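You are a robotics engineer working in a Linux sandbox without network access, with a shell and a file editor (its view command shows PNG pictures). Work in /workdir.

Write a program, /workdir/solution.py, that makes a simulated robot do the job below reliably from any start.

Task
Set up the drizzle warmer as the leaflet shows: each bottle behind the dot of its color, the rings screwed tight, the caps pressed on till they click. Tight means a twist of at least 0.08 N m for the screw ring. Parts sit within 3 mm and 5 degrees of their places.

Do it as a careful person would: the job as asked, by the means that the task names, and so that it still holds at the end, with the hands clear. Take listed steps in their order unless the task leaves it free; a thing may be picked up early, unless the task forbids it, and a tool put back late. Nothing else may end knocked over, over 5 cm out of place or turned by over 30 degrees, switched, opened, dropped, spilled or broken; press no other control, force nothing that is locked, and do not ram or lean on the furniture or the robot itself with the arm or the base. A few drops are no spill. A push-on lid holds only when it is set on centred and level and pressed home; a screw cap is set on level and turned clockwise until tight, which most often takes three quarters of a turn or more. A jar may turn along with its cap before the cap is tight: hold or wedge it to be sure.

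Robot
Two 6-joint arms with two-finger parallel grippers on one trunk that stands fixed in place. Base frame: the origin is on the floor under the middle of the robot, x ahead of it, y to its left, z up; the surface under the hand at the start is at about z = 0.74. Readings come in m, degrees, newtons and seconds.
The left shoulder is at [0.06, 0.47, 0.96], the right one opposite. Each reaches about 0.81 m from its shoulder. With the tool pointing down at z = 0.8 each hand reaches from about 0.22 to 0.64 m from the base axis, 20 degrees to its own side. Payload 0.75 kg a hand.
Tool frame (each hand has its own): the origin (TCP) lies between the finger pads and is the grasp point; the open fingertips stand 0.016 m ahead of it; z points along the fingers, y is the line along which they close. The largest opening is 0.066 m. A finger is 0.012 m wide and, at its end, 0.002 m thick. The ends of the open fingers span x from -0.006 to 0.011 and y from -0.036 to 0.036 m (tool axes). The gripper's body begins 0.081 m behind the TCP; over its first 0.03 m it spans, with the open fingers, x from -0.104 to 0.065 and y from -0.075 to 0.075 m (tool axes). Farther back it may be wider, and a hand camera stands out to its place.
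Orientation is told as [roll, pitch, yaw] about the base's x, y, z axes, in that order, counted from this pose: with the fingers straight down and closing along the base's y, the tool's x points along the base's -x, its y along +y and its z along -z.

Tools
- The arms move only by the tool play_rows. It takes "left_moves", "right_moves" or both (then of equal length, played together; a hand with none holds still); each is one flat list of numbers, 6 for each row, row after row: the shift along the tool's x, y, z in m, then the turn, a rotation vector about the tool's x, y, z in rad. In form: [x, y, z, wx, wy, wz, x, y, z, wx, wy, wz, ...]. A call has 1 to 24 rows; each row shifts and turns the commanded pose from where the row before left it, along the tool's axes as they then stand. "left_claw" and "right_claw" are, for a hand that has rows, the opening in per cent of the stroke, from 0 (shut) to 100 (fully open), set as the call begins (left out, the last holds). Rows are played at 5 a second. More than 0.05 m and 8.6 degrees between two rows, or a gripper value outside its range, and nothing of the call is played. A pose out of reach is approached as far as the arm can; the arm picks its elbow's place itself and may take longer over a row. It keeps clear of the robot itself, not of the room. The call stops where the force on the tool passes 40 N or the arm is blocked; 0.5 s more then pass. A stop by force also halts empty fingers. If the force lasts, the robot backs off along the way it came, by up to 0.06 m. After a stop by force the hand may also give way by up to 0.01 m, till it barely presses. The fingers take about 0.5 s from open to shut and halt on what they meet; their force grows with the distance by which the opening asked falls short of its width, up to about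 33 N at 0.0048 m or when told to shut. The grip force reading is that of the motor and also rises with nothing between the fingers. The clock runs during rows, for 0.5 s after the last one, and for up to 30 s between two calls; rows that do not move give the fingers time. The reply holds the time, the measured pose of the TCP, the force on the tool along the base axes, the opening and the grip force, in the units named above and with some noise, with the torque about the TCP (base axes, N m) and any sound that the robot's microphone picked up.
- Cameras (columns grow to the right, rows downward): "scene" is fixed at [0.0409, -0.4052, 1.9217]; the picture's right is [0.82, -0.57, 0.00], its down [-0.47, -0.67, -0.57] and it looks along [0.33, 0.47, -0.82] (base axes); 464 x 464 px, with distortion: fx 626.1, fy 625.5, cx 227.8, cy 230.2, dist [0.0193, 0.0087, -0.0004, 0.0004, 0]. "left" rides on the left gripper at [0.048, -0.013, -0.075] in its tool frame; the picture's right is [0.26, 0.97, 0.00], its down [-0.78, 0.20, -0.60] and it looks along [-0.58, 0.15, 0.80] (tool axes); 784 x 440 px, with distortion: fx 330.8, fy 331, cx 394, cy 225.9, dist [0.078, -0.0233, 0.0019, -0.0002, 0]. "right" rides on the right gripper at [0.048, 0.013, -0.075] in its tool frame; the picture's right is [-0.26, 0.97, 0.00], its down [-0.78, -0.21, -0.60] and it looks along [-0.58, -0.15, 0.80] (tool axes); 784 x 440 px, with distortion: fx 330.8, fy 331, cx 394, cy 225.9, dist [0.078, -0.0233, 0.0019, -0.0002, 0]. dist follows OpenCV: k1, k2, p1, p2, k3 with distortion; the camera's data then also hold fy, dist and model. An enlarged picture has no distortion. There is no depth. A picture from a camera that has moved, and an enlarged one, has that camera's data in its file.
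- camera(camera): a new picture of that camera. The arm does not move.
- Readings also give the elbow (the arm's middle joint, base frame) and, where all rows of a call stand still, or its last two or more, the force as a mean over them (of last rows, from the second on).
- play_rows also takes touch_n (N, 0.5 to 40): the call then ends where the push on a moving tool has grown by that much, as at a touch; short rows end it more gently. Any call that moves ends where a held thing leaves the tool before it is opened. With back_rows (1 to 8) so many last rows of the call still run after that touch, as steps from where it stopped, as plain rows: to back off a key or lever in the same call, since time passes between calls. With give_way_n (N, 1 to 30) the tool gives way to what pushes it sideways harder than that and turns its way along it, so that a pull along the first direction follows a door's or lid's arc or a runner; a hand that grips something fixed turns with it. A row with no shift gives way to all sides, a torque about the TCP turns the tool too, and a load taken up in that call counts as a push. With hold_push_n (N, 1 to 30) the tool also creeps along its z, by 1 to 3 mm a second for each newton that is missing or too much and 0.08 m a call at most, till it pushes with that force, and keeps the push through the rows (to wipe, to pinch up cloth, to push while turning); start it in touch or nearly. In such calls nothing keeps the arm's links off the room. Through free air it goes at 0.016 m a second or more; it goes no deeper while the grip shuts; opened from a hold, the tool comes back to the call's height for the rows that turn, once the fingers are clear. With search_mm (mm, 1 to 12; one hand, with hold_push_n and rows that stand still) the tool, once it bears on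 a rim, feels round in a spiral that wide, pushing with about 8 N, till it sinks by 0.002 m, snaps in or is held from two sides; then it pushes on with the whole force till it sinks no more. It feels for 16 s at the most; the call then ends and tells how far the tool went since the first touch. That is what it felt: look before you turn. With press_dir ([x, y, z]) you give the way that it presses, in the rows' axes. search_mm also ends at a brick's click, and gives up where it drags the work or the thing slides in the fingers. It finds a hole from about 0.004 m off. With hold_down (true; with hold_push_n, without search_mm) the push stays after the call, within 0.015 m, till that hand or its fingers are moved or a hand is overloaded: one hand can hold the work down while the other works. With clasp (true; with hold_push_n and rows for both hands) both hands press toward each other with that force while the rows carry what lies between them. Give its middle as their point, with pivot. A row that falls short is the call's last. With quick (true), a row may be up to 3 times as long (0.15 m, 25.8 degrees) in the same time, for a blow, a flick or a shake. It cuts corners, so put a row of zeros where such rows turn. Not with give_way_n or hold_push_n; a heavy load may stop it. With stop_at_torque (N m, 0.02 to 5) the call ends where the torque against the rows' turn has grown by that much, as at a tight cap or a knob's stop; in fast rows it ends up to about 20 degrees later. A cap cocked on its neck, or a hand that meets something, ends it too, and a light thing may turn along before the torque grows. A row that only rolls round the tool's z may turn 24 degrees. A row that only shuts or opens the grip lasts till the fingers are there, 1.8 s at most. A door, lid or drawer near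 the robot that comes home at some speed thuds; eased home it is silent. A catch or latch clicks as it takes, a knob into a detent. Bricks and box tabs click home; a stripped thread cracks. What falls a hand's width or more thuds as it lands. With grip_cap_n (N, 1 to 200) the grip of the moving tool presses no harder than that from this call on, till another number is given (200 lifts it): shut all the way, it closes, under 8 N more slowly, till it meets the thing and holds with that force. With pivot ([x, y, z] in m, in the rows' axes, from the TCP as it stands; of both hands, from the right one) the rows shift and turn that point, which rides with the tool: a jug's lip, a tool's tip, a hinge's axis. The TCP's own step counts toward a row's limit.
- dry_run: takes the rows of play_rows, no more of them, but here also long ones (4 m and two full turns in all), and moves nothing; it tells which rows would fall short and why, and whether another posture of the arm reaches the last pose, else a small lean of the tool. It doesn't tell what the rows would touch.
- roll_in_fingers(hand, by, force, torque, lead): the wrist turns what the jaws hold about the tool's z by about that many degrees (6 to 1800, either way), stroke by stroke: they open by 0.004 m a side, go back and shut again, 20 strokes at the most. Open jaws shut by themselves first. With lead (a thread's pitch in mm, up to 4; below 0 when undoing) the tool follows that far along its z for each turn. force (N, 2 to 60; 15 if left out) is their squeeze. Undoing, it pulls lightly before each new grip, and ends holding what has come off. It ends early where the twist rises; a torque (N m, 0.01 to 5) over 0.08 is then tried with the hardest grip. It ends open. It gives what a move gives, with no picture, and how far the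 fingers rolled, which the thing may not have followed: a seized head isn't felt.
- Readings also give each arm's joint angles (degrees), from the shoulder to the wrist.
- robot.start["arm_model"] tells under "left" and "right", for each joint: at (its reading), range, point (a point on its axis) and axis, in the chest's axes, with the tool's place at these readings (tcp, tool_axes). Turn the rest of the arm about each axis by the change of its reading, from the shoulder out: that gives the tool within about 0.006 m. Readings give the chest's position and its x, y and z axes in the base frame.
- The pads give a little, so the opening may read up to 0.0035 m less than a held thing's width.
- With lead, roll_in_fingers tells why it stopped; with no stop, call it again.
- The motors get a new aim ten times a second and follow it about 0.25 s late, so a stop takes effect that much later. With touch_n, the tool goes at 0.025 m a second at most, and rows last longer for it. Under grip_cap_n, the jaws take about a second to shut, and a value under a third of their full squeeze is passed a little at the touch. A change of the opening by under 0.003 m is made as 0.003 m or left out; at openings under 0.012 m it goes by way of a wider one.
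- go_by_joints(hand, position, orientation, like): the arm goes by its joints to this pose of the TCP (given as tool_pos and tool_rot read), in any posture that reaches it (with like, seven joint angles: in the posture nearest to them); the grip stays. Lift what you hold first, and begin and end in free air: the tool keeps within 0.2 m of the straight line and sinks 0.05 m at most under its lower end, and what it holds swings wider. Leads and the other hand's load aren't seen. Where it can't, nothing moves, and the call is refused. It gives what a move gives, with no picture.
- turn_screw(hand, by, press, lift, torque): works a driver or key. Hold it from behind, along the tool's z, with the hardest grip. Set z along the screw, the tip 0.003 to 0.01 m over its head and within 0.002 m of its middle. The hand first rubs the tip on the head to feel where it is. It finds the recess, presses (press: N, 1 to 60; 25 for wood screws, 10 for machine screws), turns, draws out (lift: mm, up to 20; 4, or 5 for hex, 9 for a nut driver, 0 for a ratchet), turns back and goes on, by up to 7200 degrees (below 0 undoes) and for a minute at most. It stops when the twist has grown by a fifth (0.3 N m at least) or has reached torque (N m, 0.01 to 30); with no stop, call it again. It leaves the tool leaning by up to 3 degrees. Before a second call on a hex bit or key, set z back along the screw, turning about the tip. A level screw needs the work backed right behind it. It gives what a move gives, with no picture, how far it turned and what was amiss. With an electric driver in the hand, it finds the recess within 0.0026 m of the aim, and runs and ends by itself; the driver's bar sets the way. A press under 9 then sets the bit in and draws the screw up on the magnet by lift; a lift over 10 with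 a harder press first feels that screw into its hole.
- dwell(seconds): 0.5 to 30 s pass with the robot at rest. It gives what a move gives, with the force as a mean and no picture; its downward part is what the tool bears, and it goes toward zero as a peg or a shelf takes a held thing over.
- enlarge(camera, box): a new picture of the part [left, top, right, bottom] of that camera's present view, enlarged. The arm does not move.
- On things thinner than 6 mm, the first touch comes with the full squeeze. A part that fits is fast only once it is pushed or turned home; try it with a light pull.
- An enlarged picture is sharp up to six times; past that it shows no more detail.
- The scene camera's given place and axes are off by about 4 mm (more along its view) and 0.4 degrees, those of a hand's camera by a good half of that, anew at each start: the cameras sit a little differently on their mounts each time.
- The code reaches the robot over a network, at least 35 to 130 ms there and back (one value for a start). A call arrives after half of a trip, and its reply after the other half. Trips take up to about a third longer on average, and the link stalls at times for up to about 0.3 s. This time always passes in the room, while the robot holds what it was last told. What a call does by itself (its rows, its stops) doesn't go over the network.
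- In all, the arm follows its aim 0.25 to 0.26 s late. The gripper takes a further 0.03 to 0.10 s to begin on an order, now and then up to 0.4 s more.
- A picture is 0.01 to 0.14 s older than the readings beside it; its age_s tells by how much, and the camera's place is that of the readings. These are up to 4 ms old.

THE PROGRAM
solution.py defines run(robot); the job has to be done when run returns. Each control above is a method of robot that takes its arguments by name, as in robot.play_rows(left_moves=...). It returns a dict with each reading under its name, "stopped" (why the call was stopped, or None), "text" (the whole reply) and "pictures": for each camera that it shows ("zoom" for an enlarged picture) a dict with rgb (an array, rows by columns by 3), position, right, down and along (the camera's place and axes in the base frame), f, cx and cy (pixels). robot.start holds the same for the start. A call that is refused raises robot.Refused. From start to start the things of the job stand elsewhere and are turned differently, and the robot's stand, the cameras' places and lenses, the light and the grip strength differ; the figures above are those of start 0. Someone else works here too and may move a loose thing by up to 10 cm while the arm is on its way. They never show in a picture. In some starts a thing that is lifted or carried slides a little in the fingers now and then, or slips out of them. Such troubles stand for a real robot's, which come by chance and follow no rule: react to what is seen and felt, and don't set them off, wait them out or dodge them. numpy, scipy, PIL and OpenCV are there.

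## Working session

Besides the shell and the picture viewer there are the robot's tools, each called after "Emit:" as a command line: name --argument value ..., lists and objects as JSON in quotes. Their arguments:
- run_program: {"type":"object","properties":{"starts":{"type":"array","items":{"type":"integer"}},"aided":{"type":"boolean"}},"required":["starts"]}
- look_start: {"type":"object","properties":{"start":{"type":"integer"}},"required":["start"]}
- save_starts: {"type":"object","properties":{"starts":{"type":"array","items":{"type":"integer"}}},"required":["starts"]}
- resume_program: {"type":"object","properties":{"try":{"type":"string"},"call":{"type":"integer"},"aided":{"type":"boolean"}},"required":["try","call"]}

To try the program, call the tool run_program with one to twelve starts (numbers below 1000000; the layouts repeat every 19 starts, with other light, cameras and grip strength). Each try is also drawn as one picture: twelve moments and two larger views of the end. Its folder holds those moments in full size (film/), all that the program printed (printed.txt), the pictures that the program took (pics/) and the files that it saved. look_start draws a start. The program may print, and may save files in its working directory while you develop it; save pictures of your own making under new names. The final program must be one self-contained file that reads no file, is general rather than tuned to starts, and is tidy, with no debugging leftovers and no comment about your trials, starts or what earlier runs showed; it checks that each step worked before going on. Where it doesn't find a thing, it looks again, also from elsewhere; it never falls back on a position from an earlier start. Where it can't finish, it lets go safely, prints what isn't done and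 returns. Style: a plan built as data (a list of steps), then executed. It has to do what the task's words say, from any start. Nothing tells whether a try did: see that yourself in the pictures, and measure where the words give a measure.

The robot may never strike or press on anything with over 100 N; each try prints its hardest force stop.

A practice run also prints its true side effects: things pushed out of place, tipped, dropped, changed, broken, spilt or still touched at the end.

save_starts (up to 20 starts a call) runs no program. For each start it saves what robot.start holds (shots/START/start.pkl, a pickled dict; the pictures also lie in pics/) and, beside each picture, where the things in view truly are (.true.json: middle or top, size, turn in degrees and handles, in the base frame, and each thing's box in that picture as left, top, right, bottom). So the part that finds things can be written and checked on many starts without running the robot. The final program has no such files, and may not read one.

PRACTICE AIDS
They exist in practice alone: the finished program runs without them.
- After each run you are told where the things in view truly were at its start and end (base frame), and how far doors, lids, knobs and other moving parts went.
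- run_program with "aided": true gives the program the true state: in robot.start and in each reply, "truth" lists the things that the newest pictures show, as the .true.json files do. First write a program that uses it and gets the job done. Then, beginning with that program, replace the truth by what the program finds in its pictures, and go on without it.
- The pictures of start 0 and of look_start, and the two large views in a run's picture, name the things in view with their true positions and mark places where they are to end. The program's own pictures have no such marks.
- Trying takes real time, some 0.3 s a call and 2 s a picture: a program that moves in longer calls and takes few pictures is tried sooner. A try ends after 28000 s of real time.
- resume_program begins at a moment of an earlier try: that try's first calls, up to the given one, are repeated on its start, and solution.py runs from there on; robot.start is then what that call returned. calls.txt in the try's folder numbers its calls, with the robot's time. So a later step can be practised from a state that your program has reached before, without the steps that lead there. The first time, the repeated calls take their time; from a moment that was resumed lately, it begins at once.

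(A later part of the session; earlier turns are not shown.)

```bash
cd /workdir && cat src/60_world.py && cat src/65_handling.py
```

```text
# ---------------------------------------------------------------------------------------------
# The work place: what is where, and moving about in it
# ---------------------------------------------------------------------------------------------

# Tool poses (x, y, z; yaw, tilt, lean in degrees) that show the whole table and exercise all joints.
SURVEY = {
    "left": [(0.26, 0.12, 1.08, -90, -20, 20), (0.30, 0.26, 1.00, -30, -20, 0), (0.26, 0.26, 1.04, 0, -10, -10),
             (0.30, 0.44, 1.00, -10, -10, -20), (0.44, 0.34, 1.04, 10, -20, 0), (0.48, 0.08, 1.08, 70, -10, -20),
             (0.48, 0.32, 1.04, 90, -20, -20), (0.50, 0.46, 1.04, 100, -10, 10), (0.32, 0.54, 1.00, 10, -10, 10),
             (0.56, 0.57, 1.08, -90, -20, 0), (0.60, 0.38, 1.05, -120, -20, 0), (0.56, 0.20, 1.08, -150, -20, 20),
             (0.48, 0.18, 1.08, -150, -20, 0), (0.26, 0.57, 1.00, -90, -10, 0)],
    "right": [(0.54, -0.30, 1.06, 110, 10, 0), (0.48, -0.24, 1.04, 140, -10, 10), (0.48, -0.12, 1.04, 160, -20, 0),
              (0.38, -0.22, 1.08, 100, -10, -10), (0.26, -0.20, 1.00, 80, 0, 0), (0.36, -0.08, 1.00, 40, 0, -15),
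              (0.26, 0.02, 1.00, 0, -10, 10), (0.44, -0.06, 1.08, -50, -20, 20)]}
PARKING = np.array([0.22, 0, 0.1])
CLUTTER_HEIGHT = 48
WALL_GAP = 0.03
LEDGES = (WARMER_TOP, COVER_SEAT + COVER.height)


def colour_at(views, point, radius):
    """Median log colour of a level disc, relative to the table's tint."""
    disc = point + lattice(*[(-0.6, -0.2, 0.2, 0.6)] * 2, [0]) * radius / MM
    colours = [np.median(view.colours_at(disc), axis=0) - view.arm.table_tint for view in best_views(views, point, 4)]
    return np.median(colours, axis=0) if colours else np.zeros(3)


class World:
    def __init__(self, robot):
        self.arms = [Arm(robot, side) for side in SURVEY]
        self.things, self.wall = [], np.inf
        self.clutter, self.table = np.zeros(AREA.shape, np.uint16), np.ones(AREA.shape, bool)

    def all(self, name):
        return [thing for thing in self.things if thing.kind.name == name]

    def under(self, thing):
        """The parts of the bottle on which a thing sits, if it does."""
        return [other for other in self.things if other.placed and not other.kind.shape.long
                and norm((other.middle - thing.middle)[:2]) < 15 * MM]

    def terrain(self, without=(), arm=None, more=()):
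        """What is in the way; for an arm, that includes the other one unless it is parked."""
        heights = self.clutter.copy()
        for other in self.arms:
            if arm not in (None, other) and not other.parked:
                points, pads = arm_points(other, other.here[None], other.opening)
                for point, pad, row, column in zip(points[0], pads + 0.025, *AREA.cells(points[0])):
                    cv2.circle(heights, (int(column), int(row)), int(pad / AREA.cell), 1000, -1)
        held = [other.load.thing for other in self.arms if other.load]
        return Terrain(heights, [thing for thing in (*self.things, *more) if thing not in (*without, *held)], self.wall)

    # -- moving about

    def way(self, arm, goal):
        """Tool poses that lead up, across and down to a goal, no higher than need be."""
        terrain, start = self.terrain(arm=arm), arm.here
        for detour, height in itertools.product((0, 0.12, 0.2), np.arange(min(start[2, 3], goal[2, 3]), 1.15, 0.02)):
            up, over = (shifted(pose, Z * max(height - pose[2, 3], 0)) for pose in (start, goal))
            aside = [shifted(pose, -Y * max(pose[1, 3] + detour - self.wall, 0)) for pose in (up, over)]
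            stops = [arm.within_reach(pose) for pose in (up, *aside, over)]
            postures = np.array([arm.readings_for(pose) for pose in stops])
            sweep = np.vstack([np.linspace(a, b, int(abs(b - a).max() / (4 * DEG)) + (4 if norm(b - a) else 1))
                               for a, b in zip(postures, postures[1:])])
            if terrain.passable(arm, np.array([arm.tool_pose(q, arm.errors) for q in sweep])):
                return stops
        raise Setback(f"the {arm.side} arm finds no free way")

    def travel(self, arm, goal):
        for other in self.arms:
            if other is not arm and not other.load:
                self.park(other)
        self.carry_on(arm, goal)

    def stand_offs(self, arm, pose, offset, sight, hiders):
        """Tool poses that hold the part beside a pose, clear of everything; the best views of `sight` come first."""
        tool, terrain, load, options = shifted(arm.load.tool_for(pose), offset), self.terrain(), arm.load, []
        for step in lattice((-20, 20, 55), (-70, -35, 0, 35, 70), [0]) @ turn(Z * yaw_of(tool)).T:
            goals = (arm.within_reach(shifted(tool, step + Z * more)) for more in np.arange(0, 0.2, 0.015))
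            goal = next((goal for goal in goals if terrain.passable(arm, goal[None])), None)
            if goal is not None:
                seen = Outline(*sight.solid, arm.view_from(goal), [*hiders, (load.thing.kind.shape, goal @ load.hold)])
                worth = (1 / (np.linalg.norm((seen.points - pose[:3, 3])[:, :2], axis=1) + 5 * MM)).sum()
                options.append((8 * norm((goal - tool)[:3, 3]) - np.log(worth + 1), goal))
        return [goal for _, goal in sorted(options, key=lambda option: option[0])]

    def carry_on(self, arm, goal):
        goal = arm.within_reach(goal)
        up, *across = self.way(arm, goal)
        arm.parked = False
        if up[2, 3] > arm.here[2, 3] + 4 * MM:
            arm.move(up)
        for last, stop in zip([up] + across, across):
            if norm(difference(stop, last)) > 1e-6 and not arm.go(arm.readings_for(stop)):
                raise Setback(f"the {arm.side} arm was stopped on its way: {arm.reply['stopped']}")
        if goal[2, 3] < across[-1][2, 3] - 4 * MM:
            arm.move(goal)

    def park(self, arm):
        if not arm.parked:
            if arm.here[2, 3] < 1.0:
                arm.move(arm.within_reach(shifted(arm.here, Z * (1.0 - arm.here[2, 3]))))
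            parking = hand_pose(arm.shoulder + PARKING, 0)
            if arm.here[1, 3] > self.wall - 0.15:
                arm.go(arm.readings_for(arm.within_reach(shifted(arm.here, Y * (self.wall - 0.15 - arm.here[1, 3])))))
            arm.go(arm.readings_for(parking))
            arm.parked = True

    # -- taking stock

    def photograph(self):
        views = []
        for arm in self.arms[::-1]:
            self.park(arm)
        for arm in self.arms:
            arm.grip(STROKE)
            arm.parked = False
            for x, y, z, yaw, tilt, lean in SURVEY[arm.side]:
                arm.jump(arm.joints(frame((x, y, z), turn(Z * yaw * DEG) @ turn(X * lean * DEG) @ turn(-Y * tilt * DEG) @ DOWN)))
                views.append(arm.look())
            self.park(arm)
        return views

    def take_stock(self, views):
        """Calibrates the arms on the views and finds the kit in them."""
        for arm in self.arms:
            arm.finger_sights = []
            arm.sight_fingers([view for view in views if view.arm is arm][:8])
        for gate, slack in ((8 * DEG, 20), (0.5 * DEG, 2)):
            points, sightings = feature_tracks(views, gate)
            adjust_bundle(self.arms, views, points, sightings, slack=slack)
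        for arm in self.arms:
            arm.table_tint = table_tint([view for view in views if view.arm is arm])
        self.things = []
        self.find_kinds(Search(views, AREA), ("warmer", "cover", "liner", "stand", "bottle", "ring"))
        marked = [thing for thing in self.things if len(thing.kind.marks) and thing.support > thing.kind.sure]
        marks, mark_sightings = landmark_tracks(marked, views)
        everything, heights = np.vstack([points, marks]), [TABLE + m[2] for thing in marked for m in thing.kind.marks]
        misses = adjust_bundle(self.arms, views, everything,
                               np.vstack([sightings, mark_sightings + [0, len(points), 0, 0, 0]]), heights, slack=3)
        for thing in self.things:
            thing.pose[2, 3] = TABLE
            thing.pose = Fit(thing.kind.shape, thing.pose, best_views(views, thing.middle, 6), on_table(thing, 3)).pose
        firm = np.bincount(sightings[:, 1].astype(int), misses[:len(sightings)] > 1.5) == 0
        self.map_clutter(views, everything[:len(points)][firm])
        self.find_kinds(self.search(views, AREA), ("cap", "thermometer", "nozzle"))

    def find_kinds(self, search, names):
        for kind in (KINDS[name] for name in names):
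            self.things += search.find(kind, self.things, kind.count, kind.rests[:2 if kind.name == "cap" else 1])

    def search(self, views, grid):
        """A search that keeps to the table and leaves out the bulky things which are no part of the kit."""
        search, cells = Search(views, grid), AREA.cells(grid.floor)
        search.rule_out(grid.grown((self.clutter[cells] > 0) | ~self.table[cells], 2 * MM))
        return search

    def map_clutter(self, views, points):
        """Finds the table's edges and the bulky things that stand on it; tall ones are taken as slopes."""
        bare, seen = bare_map(views, AREA, self.things)
        clear = AREA.grown(AREA.grown((bare > 0.8) & (seen > 0.1), -15 * MM), 15 * MM)
        rows, columns = (np.nonzero(clear.mean(axis) > 0.12)[0] for axis in (1, 0))
        self.table = np.zeros(AREA.shape, bool)
        self.table[:rows.max(), columns.min():] = True
        self.wall = AREA.floor[rows.max(), 0, 1] + WALL_GAP
        foreign = ndimage.binary_fill_holes((bare < 0.3) & (seen > 0.1) & AREA.grown(self.table, -8 * MM))
        blobs, count = ndimage.label(AREA.grown(AREA.grown(foreign, -19 * MM), 21 * MM))
        self.clutter = (ndimage.binary_fill_holes(blobs) * CLUTTER_HEIGHT).astype(np.uint16)
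        high = points[points[:, 2] > TABLE + 0.025]
        for label in range(1, count + 1):
            own = high[blobs[AREA.cells(high)] == label]
            if len(own) > 15 and np.percentile(own[:, 2], 80) > TABLE + CLUTTER_HEIGHT * MM:
                weights = np.ones(len(own))
                for _ in range(8):
                    plane = np.linalg.lstsq(np.c_[own[:, :2], np.ones(len(own))] * weights[:, None], own[:, 2] * weights)[0]
                    weights = 1 / np.hypot(own[:, :2] @ plane[:2] + plane[2] - own[:, 2], 5 * MM)
                cells = AREA.grown(blobs == label, 6 * MM)
                self.clutter[cells] = np.clip((AREA.floor[cells][:, :2] @ plane[:2] + plane[2] - TABLE) / MM + 12, 12, 290)

    def match_colours(self, views):
        """Gives every bottle the slot behind the dot that is most like the dot on its top."""
        bottles, warmer = self.all("bottle"), self.all("warmer")[0]
        dots = np.array([colour_at(views, apply(warmer.pose, np.array([x, DOT_Y, 50]) * MM), DOT_RADIUS * MM) for x in SLOT_X])
        tops = np.array([colour_at(views, apply(bottle.pose, Z * BOTTLE.height), 4 * MM) for bottle in bottles])
        gaps = np.linalg.norm((tops - tops.mean(0))[:, None] - (dots - dots.mean(0)), axis=2)
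        for bottle, slot in zip(bottles, min(itertools.permutations(range(4)), key=lambda p: gaps[range(4), p].sum())):
            bottle.slot = slot

    # -- looking closer

    def examine(self, point, radius, count=3, arms=None):
        """Views of the surroundings of a point, from directions as different as can be reached."""
        best = None
        for arm in arms or [arm for arm in self.arms if not arm.load]:
            terrain = self.terrain(arm=arm if arms else None)
            turns = np.array([hand_pose(np.zeros(3), yaw * DEG, tilt * DEG)
                              for yaw in range(0, 360, 15) for tilt in (-18, -3, 12, 27)] * 3)
            spans = np.repeat([0.14 + radius, 0.2 + radius, 0.28 + radius], len(turns) // 3)
            cameras = turns @ arm.mount
            rays = cameras[:, :3, 2]
            poses = turns.copy()
            poses[:, :3, 3] = point - rays * spans[:, None] - cameras[:, :3, 3]
            costs = strain(arm, poses) + 12 * spans + 4 * np.maximum(0.7 + rays[:, 2], 0)
            fine = np.isfinite(costs)
            if fine.any():
                sight = point - rays[fine, None] * np.linspace(0.045, 0.2, 20)[:, None]
                costs[fine] += np.where(terrain.room(arm, poses[fine], STROKE) > 13 * MM, 0, np.inf)
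                costs[fine] += 4 * (terrain.gaps(sight).min(1) < 5 * MM)
            chosen, total = [], 0.0
            for _ in range(count):
                apart = np.arccos(np.clip((rays @ rays[chosen].T).max(1, initial=0), -1, 1))
                worth = 6 * np.minimum(apart, 1) - costs
                chosen.append(worth.argmax())
                total += worth.max()
            if np.isfinite(total) and (best is None or total > best[0]):
                best = (total, arm, sorted(poses[chosen], key=lambda pose: arm.joints(pose)[5]))
        if best is None:
            raise Setback("no camera can be brought near enough")
        _, arm, poses = best
        views = []
        for pose in poses:
            self.travel(arm, pose)
            if arm.opening < STROKE - 3 * MM:
                arm.grip(STROKE)
            views.append(arm.look(point, radius))
        return views

    def sightings(self, thing, views, grid, count):
        """Where a thing may be, the likeliest first: on the table or, after a fall, on or against the warmer."""
        kind, others, middle = thing.kind, self.others(thing), grid.floor.mean((0, 1))
        found = self.search(views, grid).find(kind, others, count)
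        if kind.holds and not (found and found[0].support > kind.sure):
            poses = slanted_poses(kind.shape, views, middle) if kind.shape.long else []
            strays = []
            for stray in (Thing(kind, pose) for pose in [*poses, thing.seat] if pose is not None):
                fit = Fit(kind.shape, stray.pose, views, anyhow(stray, 1.5), solids_round(stray, others))
                strays.append(Thing(kind, fit.pose, fit.support - 0.05))
            if not kind.shape.long:
                search = Search(views, grid)
                search.rule_out(~grid.under(self.all("warmer")[0], kind.shape.radius))
                strays += search.find(kind, [other for other in others if not other.kind.shape.long], 1,
                                      [shifted(rest, Z * ledge) for rest in kind.rests for ledge in LEDGES])
            found += sorted(strays, key=lambda stray: -stray.support)[:1]
        return sorted((guess for guess in found if guess.support > SEEN * kind.sure), key=lambda guess: -guess.support)

    def inspect(self, thing, point):
        """Looks for a thing close round a point; notes its pose and returns True if it is there."""
        shape = thing.kind.shape
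        radius = max(shape.radius, shape.height / 2) + 18 * MM
        for _ in range(3):
            grid = Grid(point - radius, point + radius, AREA.cell if radius > 0.05 else 0.7 * MM)
            found = self.sightings(thing, self.examine(point, radius, 4), grid, 1)
            if not found or found[0].support < SEEN * thing.kind.sure + 0.05:
                break
            point, last = found[0].middle, point
            if norm(point - last) < 0.5 * radius:
                self.relocate(thing, found[0].pose)
                thing.support = 1.0
                return True
        return False

    def others(self, thing):
        return [other for other in self.things if other is not thing and not other.lost
                and not (other.placed and thing.kind.name == "warmer")]

    def relocate(self, thing, pose):
        """Notes a thing's new pose; what is set up in the warmer goes along with it."""
        if thing.kind.name == "warmer":
            for other in self.things:
                if other.placed:
                    other.pose = pose @ inverse(thing.pose) @ other.pose
        thing.pose, thing.lost = pose, False

    def find_again(self, thing):
        """Looks for a thing where it was, then round about, then all over the table."""
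        last, shape = thing.middle, thing.kind.shape
        thing.lost = True
        ground = Terrain(self.clutter, self.others(thing), self.wall).layers[(*AREA.cells(last), 0)] * MM
        last[2] = min(last[2], TABLE + ground + shape.height / 2)
        if self.inspect(thing, last):
            return
        reach = 0.12 + max(shape.radius, shape.height / 2)
        for wide in (False, True):
            if wide:
                guesses = self.search(self.photograph(), AREA).find(thing.kind, self.others(thing), 3)
            else:
                views = self.examine(np.r_[last[:2], TABLE], 0.13, 5)
                guesses = self.sightings(thing, views, Grid(last - reach, last + reach, AREA.cell), 3)
            if any(guess.support > SEEN * thing.kind.sure and self.inspect(thing, guess.middle) for guess in guesses):
                return
        raise Setback(f"a {thing.kind.name} is nowhere to be seen")

    def find_lost(self):
        for thing in self.things:
            if thing.lost:
                self.find_again(thing)

    def free_spots(self, thing, terrain, count):
        """Places to which a thing at the origin may be shifted with room round it; those within easy reach first."""
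        outline = Grid((-0.15, -0.15), (0.15, 0.15), AREA.cell).under(thing, 18 * MM).astype(np.float32)
        free = (self.table & (terrain.layers[..., 0] == 0)).astype(np.float32)
        room = cv2.filter2D(free, -1, outline, borderType=cv2.BORDER_CONSTANT) > outline.sum() - 0.5
        spots = AREA.floor[room][::7]
        middle = np.c_[np.full(len(spots), 0.34), np.clip(spots[:, 1], -0.02, 0.06)]
        chosen = []
        spots = spots[np.argsort(np.linalg.norm((spots[:, :2] - middle) * [1, 0.6], axis=1))]
        while len(spots) and len(chosen) < count:
            chosen.append(spots[0])
            spots = spots[np.linalg.norm(spots - spots[0], axis=1) > 0.06]
        return chosen

    def stations(self, thing):
        """Choices for every place and way in which a thing may be set down in between."""
        kind, terrain = thing.kind, self.terrain([thing])
        standing = [rest for rest in kind.rests if rest[2, 2] > 0.9]
        lying = [rest for rest in kind.rests if abs(rest[2, 2]) < 0.9 and thing.pose[2, 2] < 0.9]
        yaws = np.arange(0, 2 * np.pi, 15 * DEG)
        rests = [flat(0, 0, 0, yaw) @ rest for some, turns in ((standing, yaws[:12 if kind.shape.long else 1]), (lying, yaws[::2]))
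                 for rest in some for yaw in turns]
        return [Choices(self.arms, kind, shifted(rest, spot), terrain, 0.04) for rest in rests
                for spot in self.free_spots(Thing(kind, rest), terrain, 5 if kind.shape.long else 16)]

    def best_move(self, things, seat, rise, bearers=()):
        """The cheapest first move that brings one of some like things toward a seat."""
        kind = things[0].kind
        finish = Choices(self.arms, kind, seat, self.terrain([*things, *bearers]), rise)
        starts = [Choices(self.arms, kind, thing.pose, self.terrain([thing, *self.under(thing)]), 0.05, 24 * DEG)
                  for thing in things]
        moves = [route(self.arms, thing, start, finish) for thing, start in zip(things, starts)]
        least = 3 * finish.cost.min() + HOP_COST
        if min(move.cost for move in moves) > least:
            easiest = int(np.argmin([start.cost.min() + 3 * lean_of(thing.pose) for thing, start in zip(things, starts)]))
            moves.append(route(self.arms, things[easiest], starts[easiest], finish, self.stations(things[easiest])))
        return min(moves, key=lambda move: move.cost)

    def clearing_move(self, thing, later):
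        """The move that brings a thing to the front, if the things `later` would get in the way of it."""
        now = Choices(self.arms, thing.kind, thing.pose, self.terrain([thing]), 0.05)
        then = Choices(self.arms, thing.kind, thing.pose, self.terrain([thing, *self.all("bottle")], more=later), 0.05)
        if then.cost.min() > now.cost.min() + HOP_COST / 2:
            stations = self.stations(thing)
            return route(self.arms, thing, now, min(stations, key=lambda s: s.cost[0].min()), stations, False)


# ---------------------------------------------------------------------------------------------
# Taking parts up and setting them down
# ---------------------------------------------------------------------------------------------

MOST_HOPS = 6


class Load:
    """A part between an arm's fingers; `hold` is its pose in the tool's frame.

    `refuge` tells where it can be set down: the pose to let go of it in, and the one it then takes.
    """

    def __init__(self, thing, hold, grip, opening, refuge):
        self.thing, self.hold, self.grip, self.refuge = thing, hold, grip, refuge
        self.opening = min(opening, grip.width)

    @property
    def points(self):
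        surface = self.thing.kind.shape.surface
        return apply(self.hold, surface[::len(surface) // 150 + 1])

    def tool_for(self, pose):
        return pose @ inverse(self.hold)

    def follow(self, arm):
        self.thing.pose = arm.here @ self.hold
        if arm.opening < 0.4 * self.opening - 1.2 * MM or "left the tool" in (arm.reply["stopped"] or ""):
            arm.load, self.thing.lost = None, True
            raise Setback(f"the {self.thing.kind.name} slipped out of the fingers")


def clearing_height(thing, tool, way=Z):
    """How far the tool has to draw back for its fingertips to be well clear of a thing."""
    return max(((thing.points - apply(tool, FINGERTIP)) @ way).max() + 10 * MM, 18 * MM)


def take(world, move):
    """Goes to a part, looks whether it is still there, and picks it up."""
    arm, thing, hold, kind = move.arm, move.thing, move.hold, move.thing.kind
    out = way_out(kind, thing.pose)
    rise = clearing_height(thing, thing.pose @ hold.tool, out)
    arm.grip(hold.grip.opening)
    world.travel(arm, shifted(thing.pose @ hold.tool, out * (rise + 18 * MM)))
    views = [arm.look(thing.points, 8 * MM)]
    freedom = on_table(thing, 2.5) if thing.at_rest else anyhow(thing, 1.5)
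    fit = Fit(kind.shape, thing.pose, views, freedom, solids_round(thing, world.others(thing)))
    if not thing.shown_by(fit):
        thing.lost = True
        raise Setback(f"the {kind.name} is not where it was")
    thing.pose = fit.pose
    if righted(thing, views) is not fit.pose:
        thing.lost = True
        raise Setback(f"the {kind.name} seems to lie the other way round")
    grasp = thing.pose @ hold.tool
    top = shifted(grasp, out * rise)
    arm.shunned.append(grasp)
    arm.settle(shifted(top, -out * 6 * MM), shifted(top, out * 8 * MM), FINGERTIP, 1.2 * MM)
    arm.settle(grasp, top, FINGERTIP, 1.8 * MM, afresh=False)
    if arm.miss(grasp, FINGERTIP)[2] < -1.5 * MM:
        arm.lower(grasp, FINGERTIP)
    arrived = norm(arm.miss(grasp, FINGERTIP)) < 3.5 * MM
    if arrived:
        arm.grip(0, rows=4)
    if not -4.5 * MM < arm.opening - hold.grip.width < 2 * MM + SLACK * hold.grip.pinch:
        thing.lost = True
        raise Setback(f"the fingers did not {'close on' if arrived else 'get down beside'} the {kind.name}")
    arm.shunned.pop()
    thing.seat, astray = move.target if move.station is None else None, not thing.at_rest
    offset = arm.miss(grasp, FINGERTIP) @ arm.here[:3, :3] * [1, 0, 1]
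    taken = grasp @ inverse(move.final.tool)
    arm.load = Load(thing, shifted(inverse(move.final.tool), offset), hold.grip, arm.opening,
                    (taken, taken) if move.station is None else (move.target, move.station))
    arm.lift(60 * MM if astray else 20 * MM)
    if astray:
        with contextlib.suppress(Setback):
            check_hold(arm)


def check_hold(arm, view=None):
    """Finds out how the part sits between the fingers; it may have slid, or rolled into line with them."""
    load, shape = arm.load, arm.load.thing.kind.shape
    view = view or arm.look(load.thing.points, 6 * MM)
    axes, pivot = arm.here[:3, :3], apply(arm.here, FINGERTIP - 4 * MM * Z)
    spin, askew, fits = min(0.1 / shape.radius, 3), shape.long * load.hold[1, 2], []
    rolls = np.linspace(0, askew, 1 + int(abs(askew) / (2 * DEG)))
    pitches = np.array([0, -5, 5, 10] if shape is PROBE else [0]) * DEG
    poses = [swung(load.thing.pose, pivot, axes @ [-roll, pitch, 0]) for roll in rolls for pitch in pitches]
    for slide in (1, 4):
        spins = 0.3 * spin + (len(rolls) > 1), slide * spin, 0.3 * spin
        fits.append(max((Fit(shape, pose, [view], freedoms((slide, 0.3, slide), spins, axes, pose[:3, 3] - pivot))
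                         for pose in poses), key=lambda fit: fit.support))
        if fits[0].support > load.thing.kind.sure:
            break
    fit = fits[-1] if fits[-1].support > fits[0].support + 0.05 else fits[0]
    if fit.support < SEEN * load.thing.kind.sure:
        raise Setback(f"the {load.thing.kind.name} cannot be made out between the fingers")
    load.hold, load.thing.pose = inverse(arm.here) @ fit.pose, fit.pose


def let_go(arm):
    thing, opening = arm.load.thing, arm.load.grip.opening
    arm.rest()
    arm.load = None
    arm.grip(opening, rows=2)
    arm.lift(clearing_height(thing, arm.here) + 18 * MM)


def set_down(world, arm):
    """Puts the held part on the table."""
    load, (target, station) = arm.load, arm.load.refuge
    world.travel(arm, shifted(load.tool_for(target), Z * 25 * MM))
    try:
        check_hold(arm)
    except Setback:
        target = shifted(target, Z * 2 * MM)
    else:
        target = shifted(target, Z * (TABLE - apply(target, load.thing.kind.shape.surface)[:, 2].min()))
    goal = load.tool_for(target)
    top = shifted(goal, Z * 16 * MM)
    arm.settle(shifted(goal, Z * 4 * MM), top, FINGERTIP, 1.5 * MM)
    arm.drop(shifted(goal, -Z * MM), top)
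    let_go(arm)
    load.thing.pose = station


def bring(world, things, seat, rise, bearers=()):
    """Gets one of some like parts into a hand that can put it on a seat; returns that arm."""
    for _ in range(MOST_HOPS):
        world.find_lost()
        move = world.best_move(things, seat, rise, bearers)
        if not np.isfinite(move.cost):
            move.thing.lost = True
            raise Setback(f"no way is open to bring a {move.thing.kind.name} to its place")
        take(world, move)
        if move.station is None:
            return move.arm
        set_down(world, move.arm)
        things = [move.thing]
    raise Setback(f"the {things[0].kind.name} does not come to lie as it should")


def leave_here(arm):
    """Lowers the held part onto whatever is under it."""
    thing = arm.load.thing
    arm.slide(Z * (TABLE - thing.points[:, 2].min()), touch_n=15)
    let_go(arm)
    thing.lost = True


def free_hands(world, anywhere=False):
    """After a setback: sets down whatever is held and draws both hands back."""
    for arm in world.arms:
        if not arm.load and not arm.parked:
            arm.rest()
            arm.grip(opening_for(arm.opening), rows=2)
            arm.lift(40 * MM)
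    for arm in world.arms:
        if arm.load and anywhere:
            leave_here(arm)
        elif arm.load:
            arm.lift(50 * MM)
            set_down(world, arm)
```

```bash
cd /workdir && cat build.sh exp/x_dbg.py exp/x_r.py exp/sum.sh; ls runs | tail -30; ls runs/065_start129
```

```text
#!/bin/bash
# build.sh [extra files appended]
cd /workdir; cat src/[0-9]*.py "$@" > solution.py; python -m py_compile solution.py


# ======== development diagnostics (not part of the final program) ========
import pickle, time, traceback
np.set_printoptions(precision=1,suppress=True,linewidth=220,floatmode='fixed',sign=' ')
import builtins
_log=open('log.txt','a',buffering=1)
def print(*a,**k): builtins.print(*a,**k,file=_log)
traceback.print_exc=lambda: print(traceback.format_exc())
class D: n=0;calls=0;truth={};job=None;pics=0;step='';heard=[];robot=None;clock=0
def _draw(fit,label):
    for o in fit.outlines[:2]:
        im=o.view.rgb.copy();gap,clear=o.nearest_edges(3);near=np.hypot(.7,.1*MM*o.view.scale(fit.pose[:3,3]))
        for s,g,c in zip(o.spots,gap,clear): cv2.circle(im,tuple((s*8).round().astype(int).tolist()),10,(0,255,0) if abs(g)<1.5*near and c>.4 else (255,0,0),-1,cv2.LINE_AA,3)
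        cv2.putText(im,'%d %s %.2f'%(D.n,label,fit.support),(4,20),0,.7,(255,255,0),2)
        cv2.imwrite('f%03d_%s%s.jpg'%(D.n,label,'' if o is fit.outlines[0] else '_b'),im[...,::-1],[1,85])
_Fit=Fit
class Fit(_Fit):
    def __init__(self,shape,pose,views,freedom,others=(),coarse=True):
        import sys;who=sys._getframe(1).f_code.co_name;who=sys._getframe(1).f_code.co_qualname.split('.')[0] if who[0]=='<' and 'check_hold' in sys._getframe(1).f_code.co_qualname else who;_Fit.__init__(self,shape,pose,views,freedom,others,coarse)
        if who in('find','fitted','landmark_tracks','take_stock','sight_fingers'): return
        D.n+=1;name=[k for k,v in globals().items() if v is shape][0].lower();d=difference(self.pose,pose)
        print('    f%d %s %s sup %.2f sh %.2f d'%(D.n,who,name,self.support,self.share),d[:3]/MM,d[3:]/DEG);_draw(self,who+'_'+name)
        if self.support<.5 or D.keep: pickle.dump(dict(name=name,pose=pose,freedom=freedom,views=[{k:x for k,x in v.__dict__.items() if k not in('arm','cache')} for v in views],others=[([k for k,v in globals().items() if v is s][0],p) for s,p in others]),open('f%03d.pkl'%D.n,'wb'))
D.keep=False;D.limit=4000;D.more=900
def truths(p,r=.02):
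    for t in D.truth or []:
        m=t.get('centre')
        if m is not None and norm(np.array(m[:2])-p[:2])<r: print('      TRUE',t['name'],t['centre'],t['yaw'],t['tilt'])
def _wrap(owner,name,after):
    f=owner[name] if isinstance(owner,dict) else getattr(owner,name)
    def g(*a,**k):
        r=f(*a,**k);after(r,*a,**k);return r
    owner.__setitem__(name,g) if isinstance(owner,dict) else setattr(owner,name,g)
def _note(a): return [l[:200] for l in a.reply['text'].split('\n') if not l.strip().startswith(('left_','right_','chest','clock'))]
def _force(a): return np.array(a.reply[a.side+'_wrist_force'])
def _read(r,a,reply):
    if reply is a.robot.start: return
    D.calls+=1;D.clock=reply['clock'];extra=[l for l in reply['text'].split('\n') if 'heard' in l]
    if (reply['stopped'] and 'torque' not in reply['stopped']) or extra: print('    !',D.robot.n,a.side,(reply['stopped'] or '')[:90],*extra)
_wrap(Arm,'read',_read)
_wrap(Arm,'settle',lambda r,a,pose,top,point=np.zeros(3),tolerance=.6*MM,afresh=True:norm(a.miss(pose,point))>tolerance and print('    settle left',a.miss(pose,point)/MM))
_wrap(Arm,'drop',lambda r,a,pose,top:norm(a.miss(pose,FINGERTIP))>4*MM and print('    drop miss',a.miss(pose,FINGERTIP)/MM))
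_wrap(Arm,'lower',lambda r,a,pose,point=np.zeros(3),*x,**k:print('    lower miss',a.miss(pose,point)/MM,'F',_force(a)))
_take=take
def take(w,m):
    print('  take',m.thing.kind.name,m.arm.side,m.thing.middle/MM,'lean %.0f pitch %.0f'%(lean_of(m.thing.pose)/DEG,m.hold.pitch/DEG),'*'*(m.hold.grip.cost>0),'cost %.1f'%m.cost,'->',m.station[:3,3]/MM if m.station is not None else 'seat','call',D.robot.n)
    try: _take(w,m)
    except Setback: print('    opening %.1f'%(m.arm.opening/MM));raise
    print('    took %.1f'%(m.arm.opening/MM),'off',(m.arm.load.hold-inverse(m.final.tool))[:3,3]/MM)
_wrap(globals(),'set_on',lambda r,a,pose,deep,att:print('    set_on',(a.load.thing.pose-pose)[:3,3]/MM,'F',_force(a)))
_wrap(globals(),'tip_in',lambda r,a,rim,*x:print('    tip_in',difference(a.load.thing.pose,rim)[:3]/MM,difference(a.load.thing.pose,rim)[3:]/DEG,'F',_force(a)))
def _turned(r,j,poses,*s,**k):
    a=j.world.arms[0];e=a.miss(poses[-1],Z*.011)/MM
    print(' %d%s:%.2f'%(len(poses),'s'*len(k),a.twist),e if norm(e)>2 else '',end='' if r else 'STOP')
_wrap(Job,'turn_through',_turned)
_wrap(Job,'screw_ring',lambda r,j,s,b:print(' turned %.0f'%(j.turned[s]/DEG)))
_wrap(globals(),'press_home',lambda r,a,goal:print('    pressed',r,a.miss(goal,FINGERTIP)/MM,'over',(a.here-a.aim)[:3,3]/MM,_force(a)))
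_wrap(Job,'look_over',lambda r,j,slot:(print('    yaw %.1f of %.1f'%(r[1]/DEG,yaw_of(j.one('cover').pose)/DEG)),truths(j.stacks[slot]['bottle'].middle)))
def _keep(views,name): pickle.dump(dict(views=[dict({k:x for k,x in v.__dict__.items() if k not in('arm','cache')},tint=v.arm.table_tint) for v in views],truth=D.truth),open(name,'wb'))
_wrap(World,'examine',lambda r,*a,**k:setattr(D,'views',r))
_wrap(World,'inspect',lambda r,w,t,p:r or _keep(D.views,'inspect_%d.pkl'%D.robot.n))
_wrap(World,'inspect',lambda r,w,t,p:print('  inspect',t.kind.name,p/MM,r,t.middle/MM,'lean %.0f'%(lean_of(t.pose)/DEG)))
_wrap(World,'take_stock',lambda r,w,v:print('  stock',' '.join('%s%d'%(t.kind.name[:3],t.support*100) for t in w.things),'wall %.3f'%w.wall))
_wrap(Search,'find',lambda r,s,k,*a:s.grid is not AREA and print('    find',k.name,[(round(t.support,2),round(lean_of(t.pose)/DEG)) for t in r]))
import fcntl,ctypes,gc,resource
def _locked(owner,name):
    f=getattr(owner,name)
    def g(*a,**k):
        if D.lock: return f(*a,**k)
        D.lock=open('/workdir/tmp/heavy.lock');fcntl.flock(D.lock,fcntl.LOCK_EX)
        try: return f(*a,**k)
        finally:
            for v in a[1]: v.cache.clear()
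            edge_directions.cache_clear();gc.collect();ctypes.CDLL('libc.so.6').malloc_trim(0);D.lock.close();D.lock=None
    setattr(owner,name,g)
D.lock=None;_locked(World,'take_stock');cv2.setNumThreads(1)
_attempt=attempt
def _save(job,name):
    names={id(t):i for i,t in enumerate(job.world.things)}
    pickle.dump(dict(arms=[dict({k:v for k,v in a.__dict__.items() if k not in('robot','lens','reply','load','lag','drop_lag')},lags=[{k:v for k,v in l.__dict__.items() if k!='linkage'} for l in(a.lag,a.drop_lag)],lens_data=dict(f=a.lens.focal[0],fy=a.lens.focal[1],cx=a.lens.centre[0],cy=a.lens.centre[1],dist=a.lens.bend)) for a in job.world.arms],things=[dict(t.__dict__,kind=t.kind.name) for t in job.world.things],
        world={k:getattr(job.world,k) for k in('wall','clutter','table')},stacks=[{k:names[id(t)] for k,t in s.items()} for s in job.stacks],job=dict(turned=job.turned),n=D.n),open(name,'wb'))
def attempt(job,step):
    def action(*a):
        try: step.action(*a)
        except Setback: raise
        except Exception: traceback.print_exc();raise
    return _attempt(job,step._replace(action=action))
class Limit(BaseException): pass
class Counter:
    def __init__(s,r): s.r=r;s.n=0;s.start=r.start;s.Refused=r.Refused
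    def __getattr__(s,k):
        f=getattr(s.r,k)
        def g(**a):
            s.n+=1
            try: r=f(**a)
            except s.Refused as e: print('    REFUSED',k,str(e)[:200]);raise
            if r.get('truth'): D.truth=r['truth']
            if s.n>D.limit: raise Limit('call limit')
            return r
        return g
_run=run
def run(robot):
    D.robot=Counter(robot);t=time.time()
    try: _run(D.robot)
    except BaseException: traceback.print_exc()
    print('calls',D.robot.n,'clock',D.clock,'real %.0f'%(time.time()-t));builtins.print(open('log.txt').read().split('\n')[-3][:150])
def restore(robot,name,start):
    """Job from a saved state (for resume_program)."""
    S=pickle.load(open(name,'rb'));S0=pickle.load(open('/workdir/shots/%d/start.pkl'%(start%19),'rb'))
    job=Job.__new__(Job);w=job.world=World.__new__(World);w.__dict__.update(S['world']);w.arms=[];D.n=S['n']
    for d in S['arms']:
        a=Arm.__new__(Arm);a.__dict__.update(d);a.robot=robot;a.load=None;a.mirror=1 if a.side=='left' else -1;a.shunned=d.get('shunned',[]);a.reply=robot.start
        pic=dict(rgb=np.zeros((*a.picture_size[::-1],3),np.uint8),**d['lens_data']) if 'lens_data' in d else S0['pictures'][a.side]
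        a.lag,a.drop_lag=Lag(a),Lag(a,DROP_BIAS)
        for l,s in zip((a.lag,a.drop_lag),d.get('lags',[])): l.__dict__.update(s)
        a.lens=View(pic,a);w.arms.append(a)
    w.things=[]
    for d in S['things']:
        t=Thing(KINDS[d['kind']],d['pose']);t.__dict__.update(dict(d,kind=KINDS[d['kind']]));w.things.append(t)
    job.stacks=[{k:w.things[i] for k,i in s.items()} for s in S['stacks']]
    job.turned=[0.]*4;job.drawn=False
    for k,v in S.get('job',{}).items(): setattr(job,k,v)
    return job
def resumed(folder,call,first,last=99):
    """Makes run() carry on with PLAN[first:last] from a saved state."""
    global run
    def run(robot):
        global Job
        D.robot=Counter(robot);D.robot.n=call;D.limit=call+D.more;t=time.time()
        job=restore(D.robot,'/workdir/runs/%s/state_%d.pkl'%(folder,call),int(folder.split('start')[1]))
        try:
            if callable(first): first(job)
            else: work_off(job,PLAN[first:last])
        except BaseException: traceback.print_exc()
        print('calls',D.robot.n,'clock',D.clock,'real %.0f'%(time.time()-t))
D.more=700
resumed('059_start36',1704,21)
#!/bin/bash
# sum.sh RUN : setbacks and oddities per start
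for d in $(ls -d /workdir/runs/$1_start* | sort -V); do f=$d/log.txt; [ -f $f ] || f=$d/printed.txt
echo "# ${d##*/}: $(grep -v '^ \|^==\|^Not done' $f | cut -c1-110 | sed 's/^[a-z0-9 -]*: //' | uniq -c | sed 's/^ *1 //; s/^ *//' | tr '\n' ';' | cut -c1-${2:-600})"; done
058_start34
059_start20
059_start21
059_start24
059_start26
059_start27
059_start28
059_start30
059_start32
059_start33
059_start34
059_start35
059_start36
060_start21
061_start21
062_start21
063_start21
064_start36
065_start114
065_start115
065_start116
065_start117
065_start118
065_start120
065_start124
065_start126
065_start127
065_start129
065_start131
065_start132
calls.txt
f001.pkl
f001_sightings_cover.jpg
f001_sightings_cover_b.jpg
f002.pkl
f002_sightings_cover.jpg
f002_sightings_cover_b.jpg
f003.pkl
f003_sightings_cover.jpg
f003_sightings_cover_b.jpg
f004.pkl
f004_sightings_cover.jpg
f004_sightings_cover_b.jpg
f005.pkl
f005_sightings_cover.jpg
f005_sightings_cover_b.jpg
f006.pkl
f006_sightings_cover.jpg
f006_sightings_cover_b.jpg
f007.pkl
f007_sightings_cover.jpg
f007_sightings_cover_b.jpg
f008.pkl
f008_sightings_cover.jpg
f008_sightings_cover_b.jpg
f009_sightings_liner.jpg
f009_sightings_liner_b.jpg
f010.pkl
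f010_sightings_liner.jpg
f010_sightings_liner_b.jpg
f011.pkl
f011_sightings_liner.jpg
f011_sightings_liner_b.jpg
f012_sightings_liner.jpg
f012_sightings_liner_b.jpg
f013.pkl
f013_sightings_liner.jpg
f013_sightings_liner_b.jpg
f014.pkl
f014_sightings_liner.jpg
f014_sightings_liner_b.jpg
f015.pkl
f015_sightings_liner.jpg
f015_sightings_liner_b.jpg
f016.pkl
f016_sightings_liner.jpg
f016_sightings_liner_b.jpg
f017_take_liner.jpg
f018_check_hold_liner.jpg
f019_sight_warmer.jpg
f020_check_hold_liner.jpg
f021_leave_in_well_liner.jpg
f022_take_cover.jpg
f023_check_hold_cover.jpg
f024_sight_warmer.jpg
f025_check_hold_cover.jpg
f026_leave_in_well_cover.jpg
f027_take_bottle.jpg
f028_check_hold_bottle.jpg
f029_sight_cover.jpg
f030_take_bottle.jpg
f031_check_hold_bottle.jpg
f032_sight_cover.jpg
f033_take_bottle.jpg
f034_check_hold_bottle.jpg
f035_sight_cover.jpg
f036_take_bottle.jpg
f037_check_hold_bottle.jpg
f038_sight_cover.jpg
f039_take_nozzle.jpg
f040_check_hold_nozzle.jpg
f041_sight_top_neck.jpg
f042_check_hold_nozzle.jpg
f043_look_over_bottle.jpg
f043_look_over_bottle_b.jpg
f044_look_over_bottle.jpg
f045_look_over_bottle.jpg
f046_look_over_bottle.jpg
f047_look_over_nozzle.jpg
f047_look_over_nozzle_b.jpg
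f048_take_nozzle.jpg
f049_check_hold_nozzle.jpg
f050_take_nozzle.jpg
f051_check_hold_nozzle.jpg
f052_sight_top_neck.jpg
f053_check_hold_nozzle.jpg
f054_look_over_bottle.jpg
f054_look_over_bottle_b.jpg
f055_look_over_bottle.jpg
f056_look_over_bottle.jpg
f057_look_over_bottle.jpg
f058_look_over_nozzle.jpg
f058_look_over_nozzle_b.jpg
f059_take_nozzle.jpg
f060_check_hold_nozzle.jpg
f061_take_nozzle.jpg
f062_check_hold_nozzle.jpg
f063_sight_top_neck.jpg
f064_check_hold_nozzle.jpg
f065_look_over_bottle.jpg
f065_look_over_bottle_b.jpg
f066_look_over_bottle.jpg
f067_look_over_bottle.jpg
f068_look_over_bottle.jpg
f069_look_over_nozzle.jpg
f069_look_over_nozzle_b.jpg
f070_take_nozzle.jpg
f071_check_hold_nozzle.jpg
f072_take_nozzle.jpg
f073_check_hold_nozzle.jpg
f074_sight_top_neck.jpg
f075_check_hold_nozzle.jpg
f076_look_over_bottle.jpg
f076_look_over_bottle_b.jpg
f077_look_over_bottle.jpg
f078_look_over_bottle.jpg
f079_look_over_bottle.jpg
f080_look_over_nozzle.jpg
f080_look_over_nozzle_b.jpg
f081_take_ring.jpg
f082_check_hold_ring.jpg
f083_sight_top_nozzle.jpg
f084_sight_top_spout.jpg
f085_look_over_bottle.jpg
f085_look_over_bottle_b.jpg
f086_look_over_bottle.jpg
f087_look_over_bottle.jpg
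f088_look_over_bottle.jpg
f089_look_over_nozzle.jpg
f089_look_over_nozzle_b.jpg
f090_look_over_ring.jpg
f090_look_over_ring_b.jpg
f091_take_ring.jpg
f092_check_hold_ring.jpg
f093_sight_top_nozzle.jpg
f094_sight_top_spout.jpg
f095_look_over_bottle.jpg
f095_look_over_bottle_b.jpg
f096_look_over_bottle.jpg
f097_look_over_bottle.jpg
f098_look_over_bottle.jpg
f099_look_over_nozzle.jpg
f099_look_over_nozzle_b.jpg
f100_look_over_ring.jpg
f100_look_over_ring_b.jpg
f101_take_ring.jpg
f102_check_hold_ring.jpg
f103_take_ring.jpg
f104_check_hold_ring.jpg
f105_sight_top_nozzle.jpg
f106_sight_top_spout.jpg
f107_look_over_bottle.jpg
f107_look_over_bottle_b.jpg
f108_look_over_bottle.jpg
f109_look_over_bottle.jpg
f110_look_over_bottle.jpg
f111_look_over_nozzle.jpg
f111_look_over_nozzle_b.jpg
f112_look_over_ring.jpg
f112_look_over_ring_b.jpg
f113_take_ring.jpg
f114_check_hold_ring.jpg
f115_take_ring.jpg
f116_check_hold_ring.jpg
f117_sight_top_nozzle.jpg
f118_sight_top_spout.jpg
f119_look_over_bottle.jpg
f119_look_over_bottle_b.jpg
f120_look_over_bottle.jpg
f121_look_over_bottle.jpg
f122_look_over_bottle.jpg
f123_look_over_nozzle.jpg
f123_look_over_nozzle_b.jpg
f124_look_over_ring.jpg
f124_look_over_ring_b.jpg
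f125_take_cap.jpg
f126_check_hold_cap.jpg
f127_take_cap.jpg
f128_check_hold_cap.jpg
f129_sight_top_spout.jpg
f130_take_cap.jpg
f131_check_hold_cap.jpg
f132_take_cap.jpg
f133_check_hold_cap.jpg
f134_sight_top_spout.jpg
f135_take_cap.jpg
f136_check_hold_cap.jpg
f137_take_cap.jpg
f138_check_hold_cap.jpg
f139_sight_top_spout.jpg
f140_take_cap.jpg
f141_check_hold_cap.jpg
f142_take_cap.jpg
f143_check_hold_cap.jpg
f144_sight_top_spout.jpg
f145_look_over_bottle.jpg
f145_look_over_bottle_b.jpg
f146_look_over_bottle.jpg
f147_look_over_bottle.jpg
f148_look_over_bottle.jpg
f149_look_over_nozzle.jpg
f149_look_over_nozzle_b.jpg
f150_look_over_ring.jpg
f150_look_over_ring_b.jpg
f151_look_over_cap.jpg
f151_look_over_cap_b.jpg
f152_look_over_bottle.jpg
f152_look_over_bottle_b.jpg
f153_look_over_bottle.jpg
f154_look_over_bottle.jpg
f155_look_over_bottle.jpg
f156_look_over_nozzle.jpg
f156_look_over_nozzle_b.jpg
f157_look_over_ring.jpg
f157_look_over_ring_b.jpg
f158_look_over_cap.jpg
f158_look_over_cap_b.jpg
f159_take_probe.jpg
f160_check_hold_probe.jpg
f161_check_hold_probe.jpg
f162_check_hold_probe.jpg
f163_check_hold_probe.jpg
f164_take_probe.jpg
f165_check_hold_probe.jpg
f166_check_hold_probe.jpg
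f167_check_hold_probe.jpg
f168_check_hold_probe.jpg
f169_sight_warmer.jpg
f170_aim_at_hole_mouth.jpg
f171_check_hold_probe.jpg
f172_check_hold_probe.jpg
f173_check_hold_probe.jpg
f174_check_hold_probe.jpg
f175_put_thermometer_probe.jpg
f175_put_thermometer_probe_b.jpg
film
film.png
log.txt
pics
printed.txt
solution.py
state_0.pkl
state_1055.pkl
state_1325.pkl
state_151.pkl
state_192.pkl
state_2041.pkl
state_2116.pkl
state_2185.pkl
state_2262.pkl
state_227.pkl
state_2411.pkl
state_276.pkl
state_320.pkl
state_372.pkl
state_414.pkl
state_463.pkl
state_551.pkl
state_631.pkl
state_726.pkl
state_892.pkl
```

```bash
cd /workdir && grep -n -A40 '^== 17' runs/065_start129/log.txt | cut -c1-200 | head -120; grep -h -B1 'pressed' runs/0[56]*/log.txt | grep pressed | awk '{print}' | cut -c1-140 | sort | awk '{print $2}' | uniq -c
```

```text
247:== 17 cap pressed onto bottle 1 call 2041 t 2669 cpu 119 mem 252
248-  take cap right [ 500.1 -211.7  749.5] lean 0 pitch 7  cost 5.0 -> [338.8 -23.7 740.0] call 2041
249-    f125 take cap sup 0.77 sh 1.00 d [-1.4 -0.7  0.1] [ 0.0  0.0  0.0]
250-    took 12.8 off [ 0.6  0.0 -0.2]
251-    f126 check_hold cap sup 0.83 sh 0.69 d [ 0.1  0.1 -0.3] [ 1.0 -0.9 -0.0]
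252-  take cap left [338.8 -23.7 749.5] lean 0 pitch 15  cost 0.9 -> seat call 2069
253-    f127 take cap sup 0.71 sh 1.00 d [-1.5  2.0 -0.3] [ 0.0  0.0  0.0]
254-    took 12.7 off [-0.9  0.0 -1.2]
255-    f128 check_hold cap sup 0.80 sh 0.69 d [ 0.4  0.0 -0.9] [-0.6 -1.7  0.0]
256-    f129 sight_top spout sup 0.58 sh 0.77 d [ 0.5  1.6  0.1] [ 0.0  0.0  0.0]
257-    settle left [ 1.1 -0.2  3.4]
258-    set_on [ 0.1 -0.1 -4.3] F [ 1.7 -0.6  4.7]
259-    ! 2113 left  heard: snap
260-    pressed True [-1.0  0.2  0.7] over [ 7.9 -6.2 16.2] [ 7.2 -3.1 18.6]
261-== 18 cap pressed onto bottle 2 call 2116 t 2744 cpu 120 mem 232
262-  take cap right [ 457.8 -115.9  749.4] lean 0 pitch 7  cost 6.1 -> [341.2 -42.5 740.0] call 2116
263-    f130 take cap sup 0.76 sh 1.00 d [-1.1 -0.7  0.1] [ 0.0  0.0  0.0]
264-    took 12.8 off [ 0.2  0.0 -1.7]
265-    f131 check_hold cap sup 0.84 sh 0.69 d [ 0.3  0.4 -0.6] [ 1.0 -1.2 -0.0]
266-  take cap left [341.2 -42.5 749.5] lean 0 pitch 22  cost 2.0 -> seat call 2142
267-    f132 take cap sup 0.65 sh 1.00 d [-0.2  2.6 -0.3] [ 0.0  0.0  0.0]
268-    took 12.6 off [-1.4  0.0 -0.7]
269-    f133 check_hold cap sup 0.81 sh 0.66 d [ 1.3 -0.2 -1.2] [-0.5 -2.6  0.1]
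270-    f134 sight_top spout sup 0.70 sh 0.76 d [-1.8  1.3  0.0] [ 0.0  0.0  0.0]
271-    set_on [-0.4  0.2 -4.0] F [ 1.9  0.7  4.6]
272-    ! 2182 left  heard: snap
273-    pressed True [-1.0  0.5  1.3] over [ 6.0 -7.2 14.1] [-9.6  4.8 11.3]
274-== 19 cap pressed onto bottle 3 call 2185 t 2811 cpu 121 mem 250
275-  take cap right [ 675.3 -149.7  749.4] lean 0 pitch 38  cost 11.9 -> [ 390.0   20.0  740.0] call 2185
276-    f135 take cap sup 0.82 sh 1.00 d [-0.9 -1.2  0.1] [ 0.0  0.0  0.0]
277-    took 12.7 off [ 0.7  0.0 -0.3]
278-    f136 check_hold cap sup 0.89 sh 0.73 d [ 1.0  0.2 -0.3] [ 0.4 -1.2 -0.0]
279-  take cap left [ 390.0   20.0  749.5] lean 0 pitch 30  cost 4.0 -> seat call 2222
280-    f137 take cap sup 0.74 sh 1.00 d [-0.6  0.4 -0.4] [ 0.0  0.0  0.0]
281-    took 12.6 off [ 1.0  0.0  0.6]
282-    f138 check_hold cap sup 0.83 sh 0.70 d [ 2.4 -0.9 -0.4] [-0.7 -1.9  0.0]
283-    f139 sight_top spout sup 0.72 sh 0.74 d [-0.8  2.0  0.0] [ 0.0  0.0  0.0]
284-    set_on [ 1.6  0.4 -2.8] F [-0.7  1.2  3.0]
285-    ! 2259 left  heard: snap
286-    pressed True [-0.7  0.1  1.3] over [ 8.9 -2.3 21.4] [  1.4   0.4  16.6]
287-== 20 cap pressed onto bottle 4 call 2262 t 2886 cpu 122 mem 268
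      9 False
    126 True
     32 17
     36 18
     32 19
     37 20
      4 done:
      8 pressed
```

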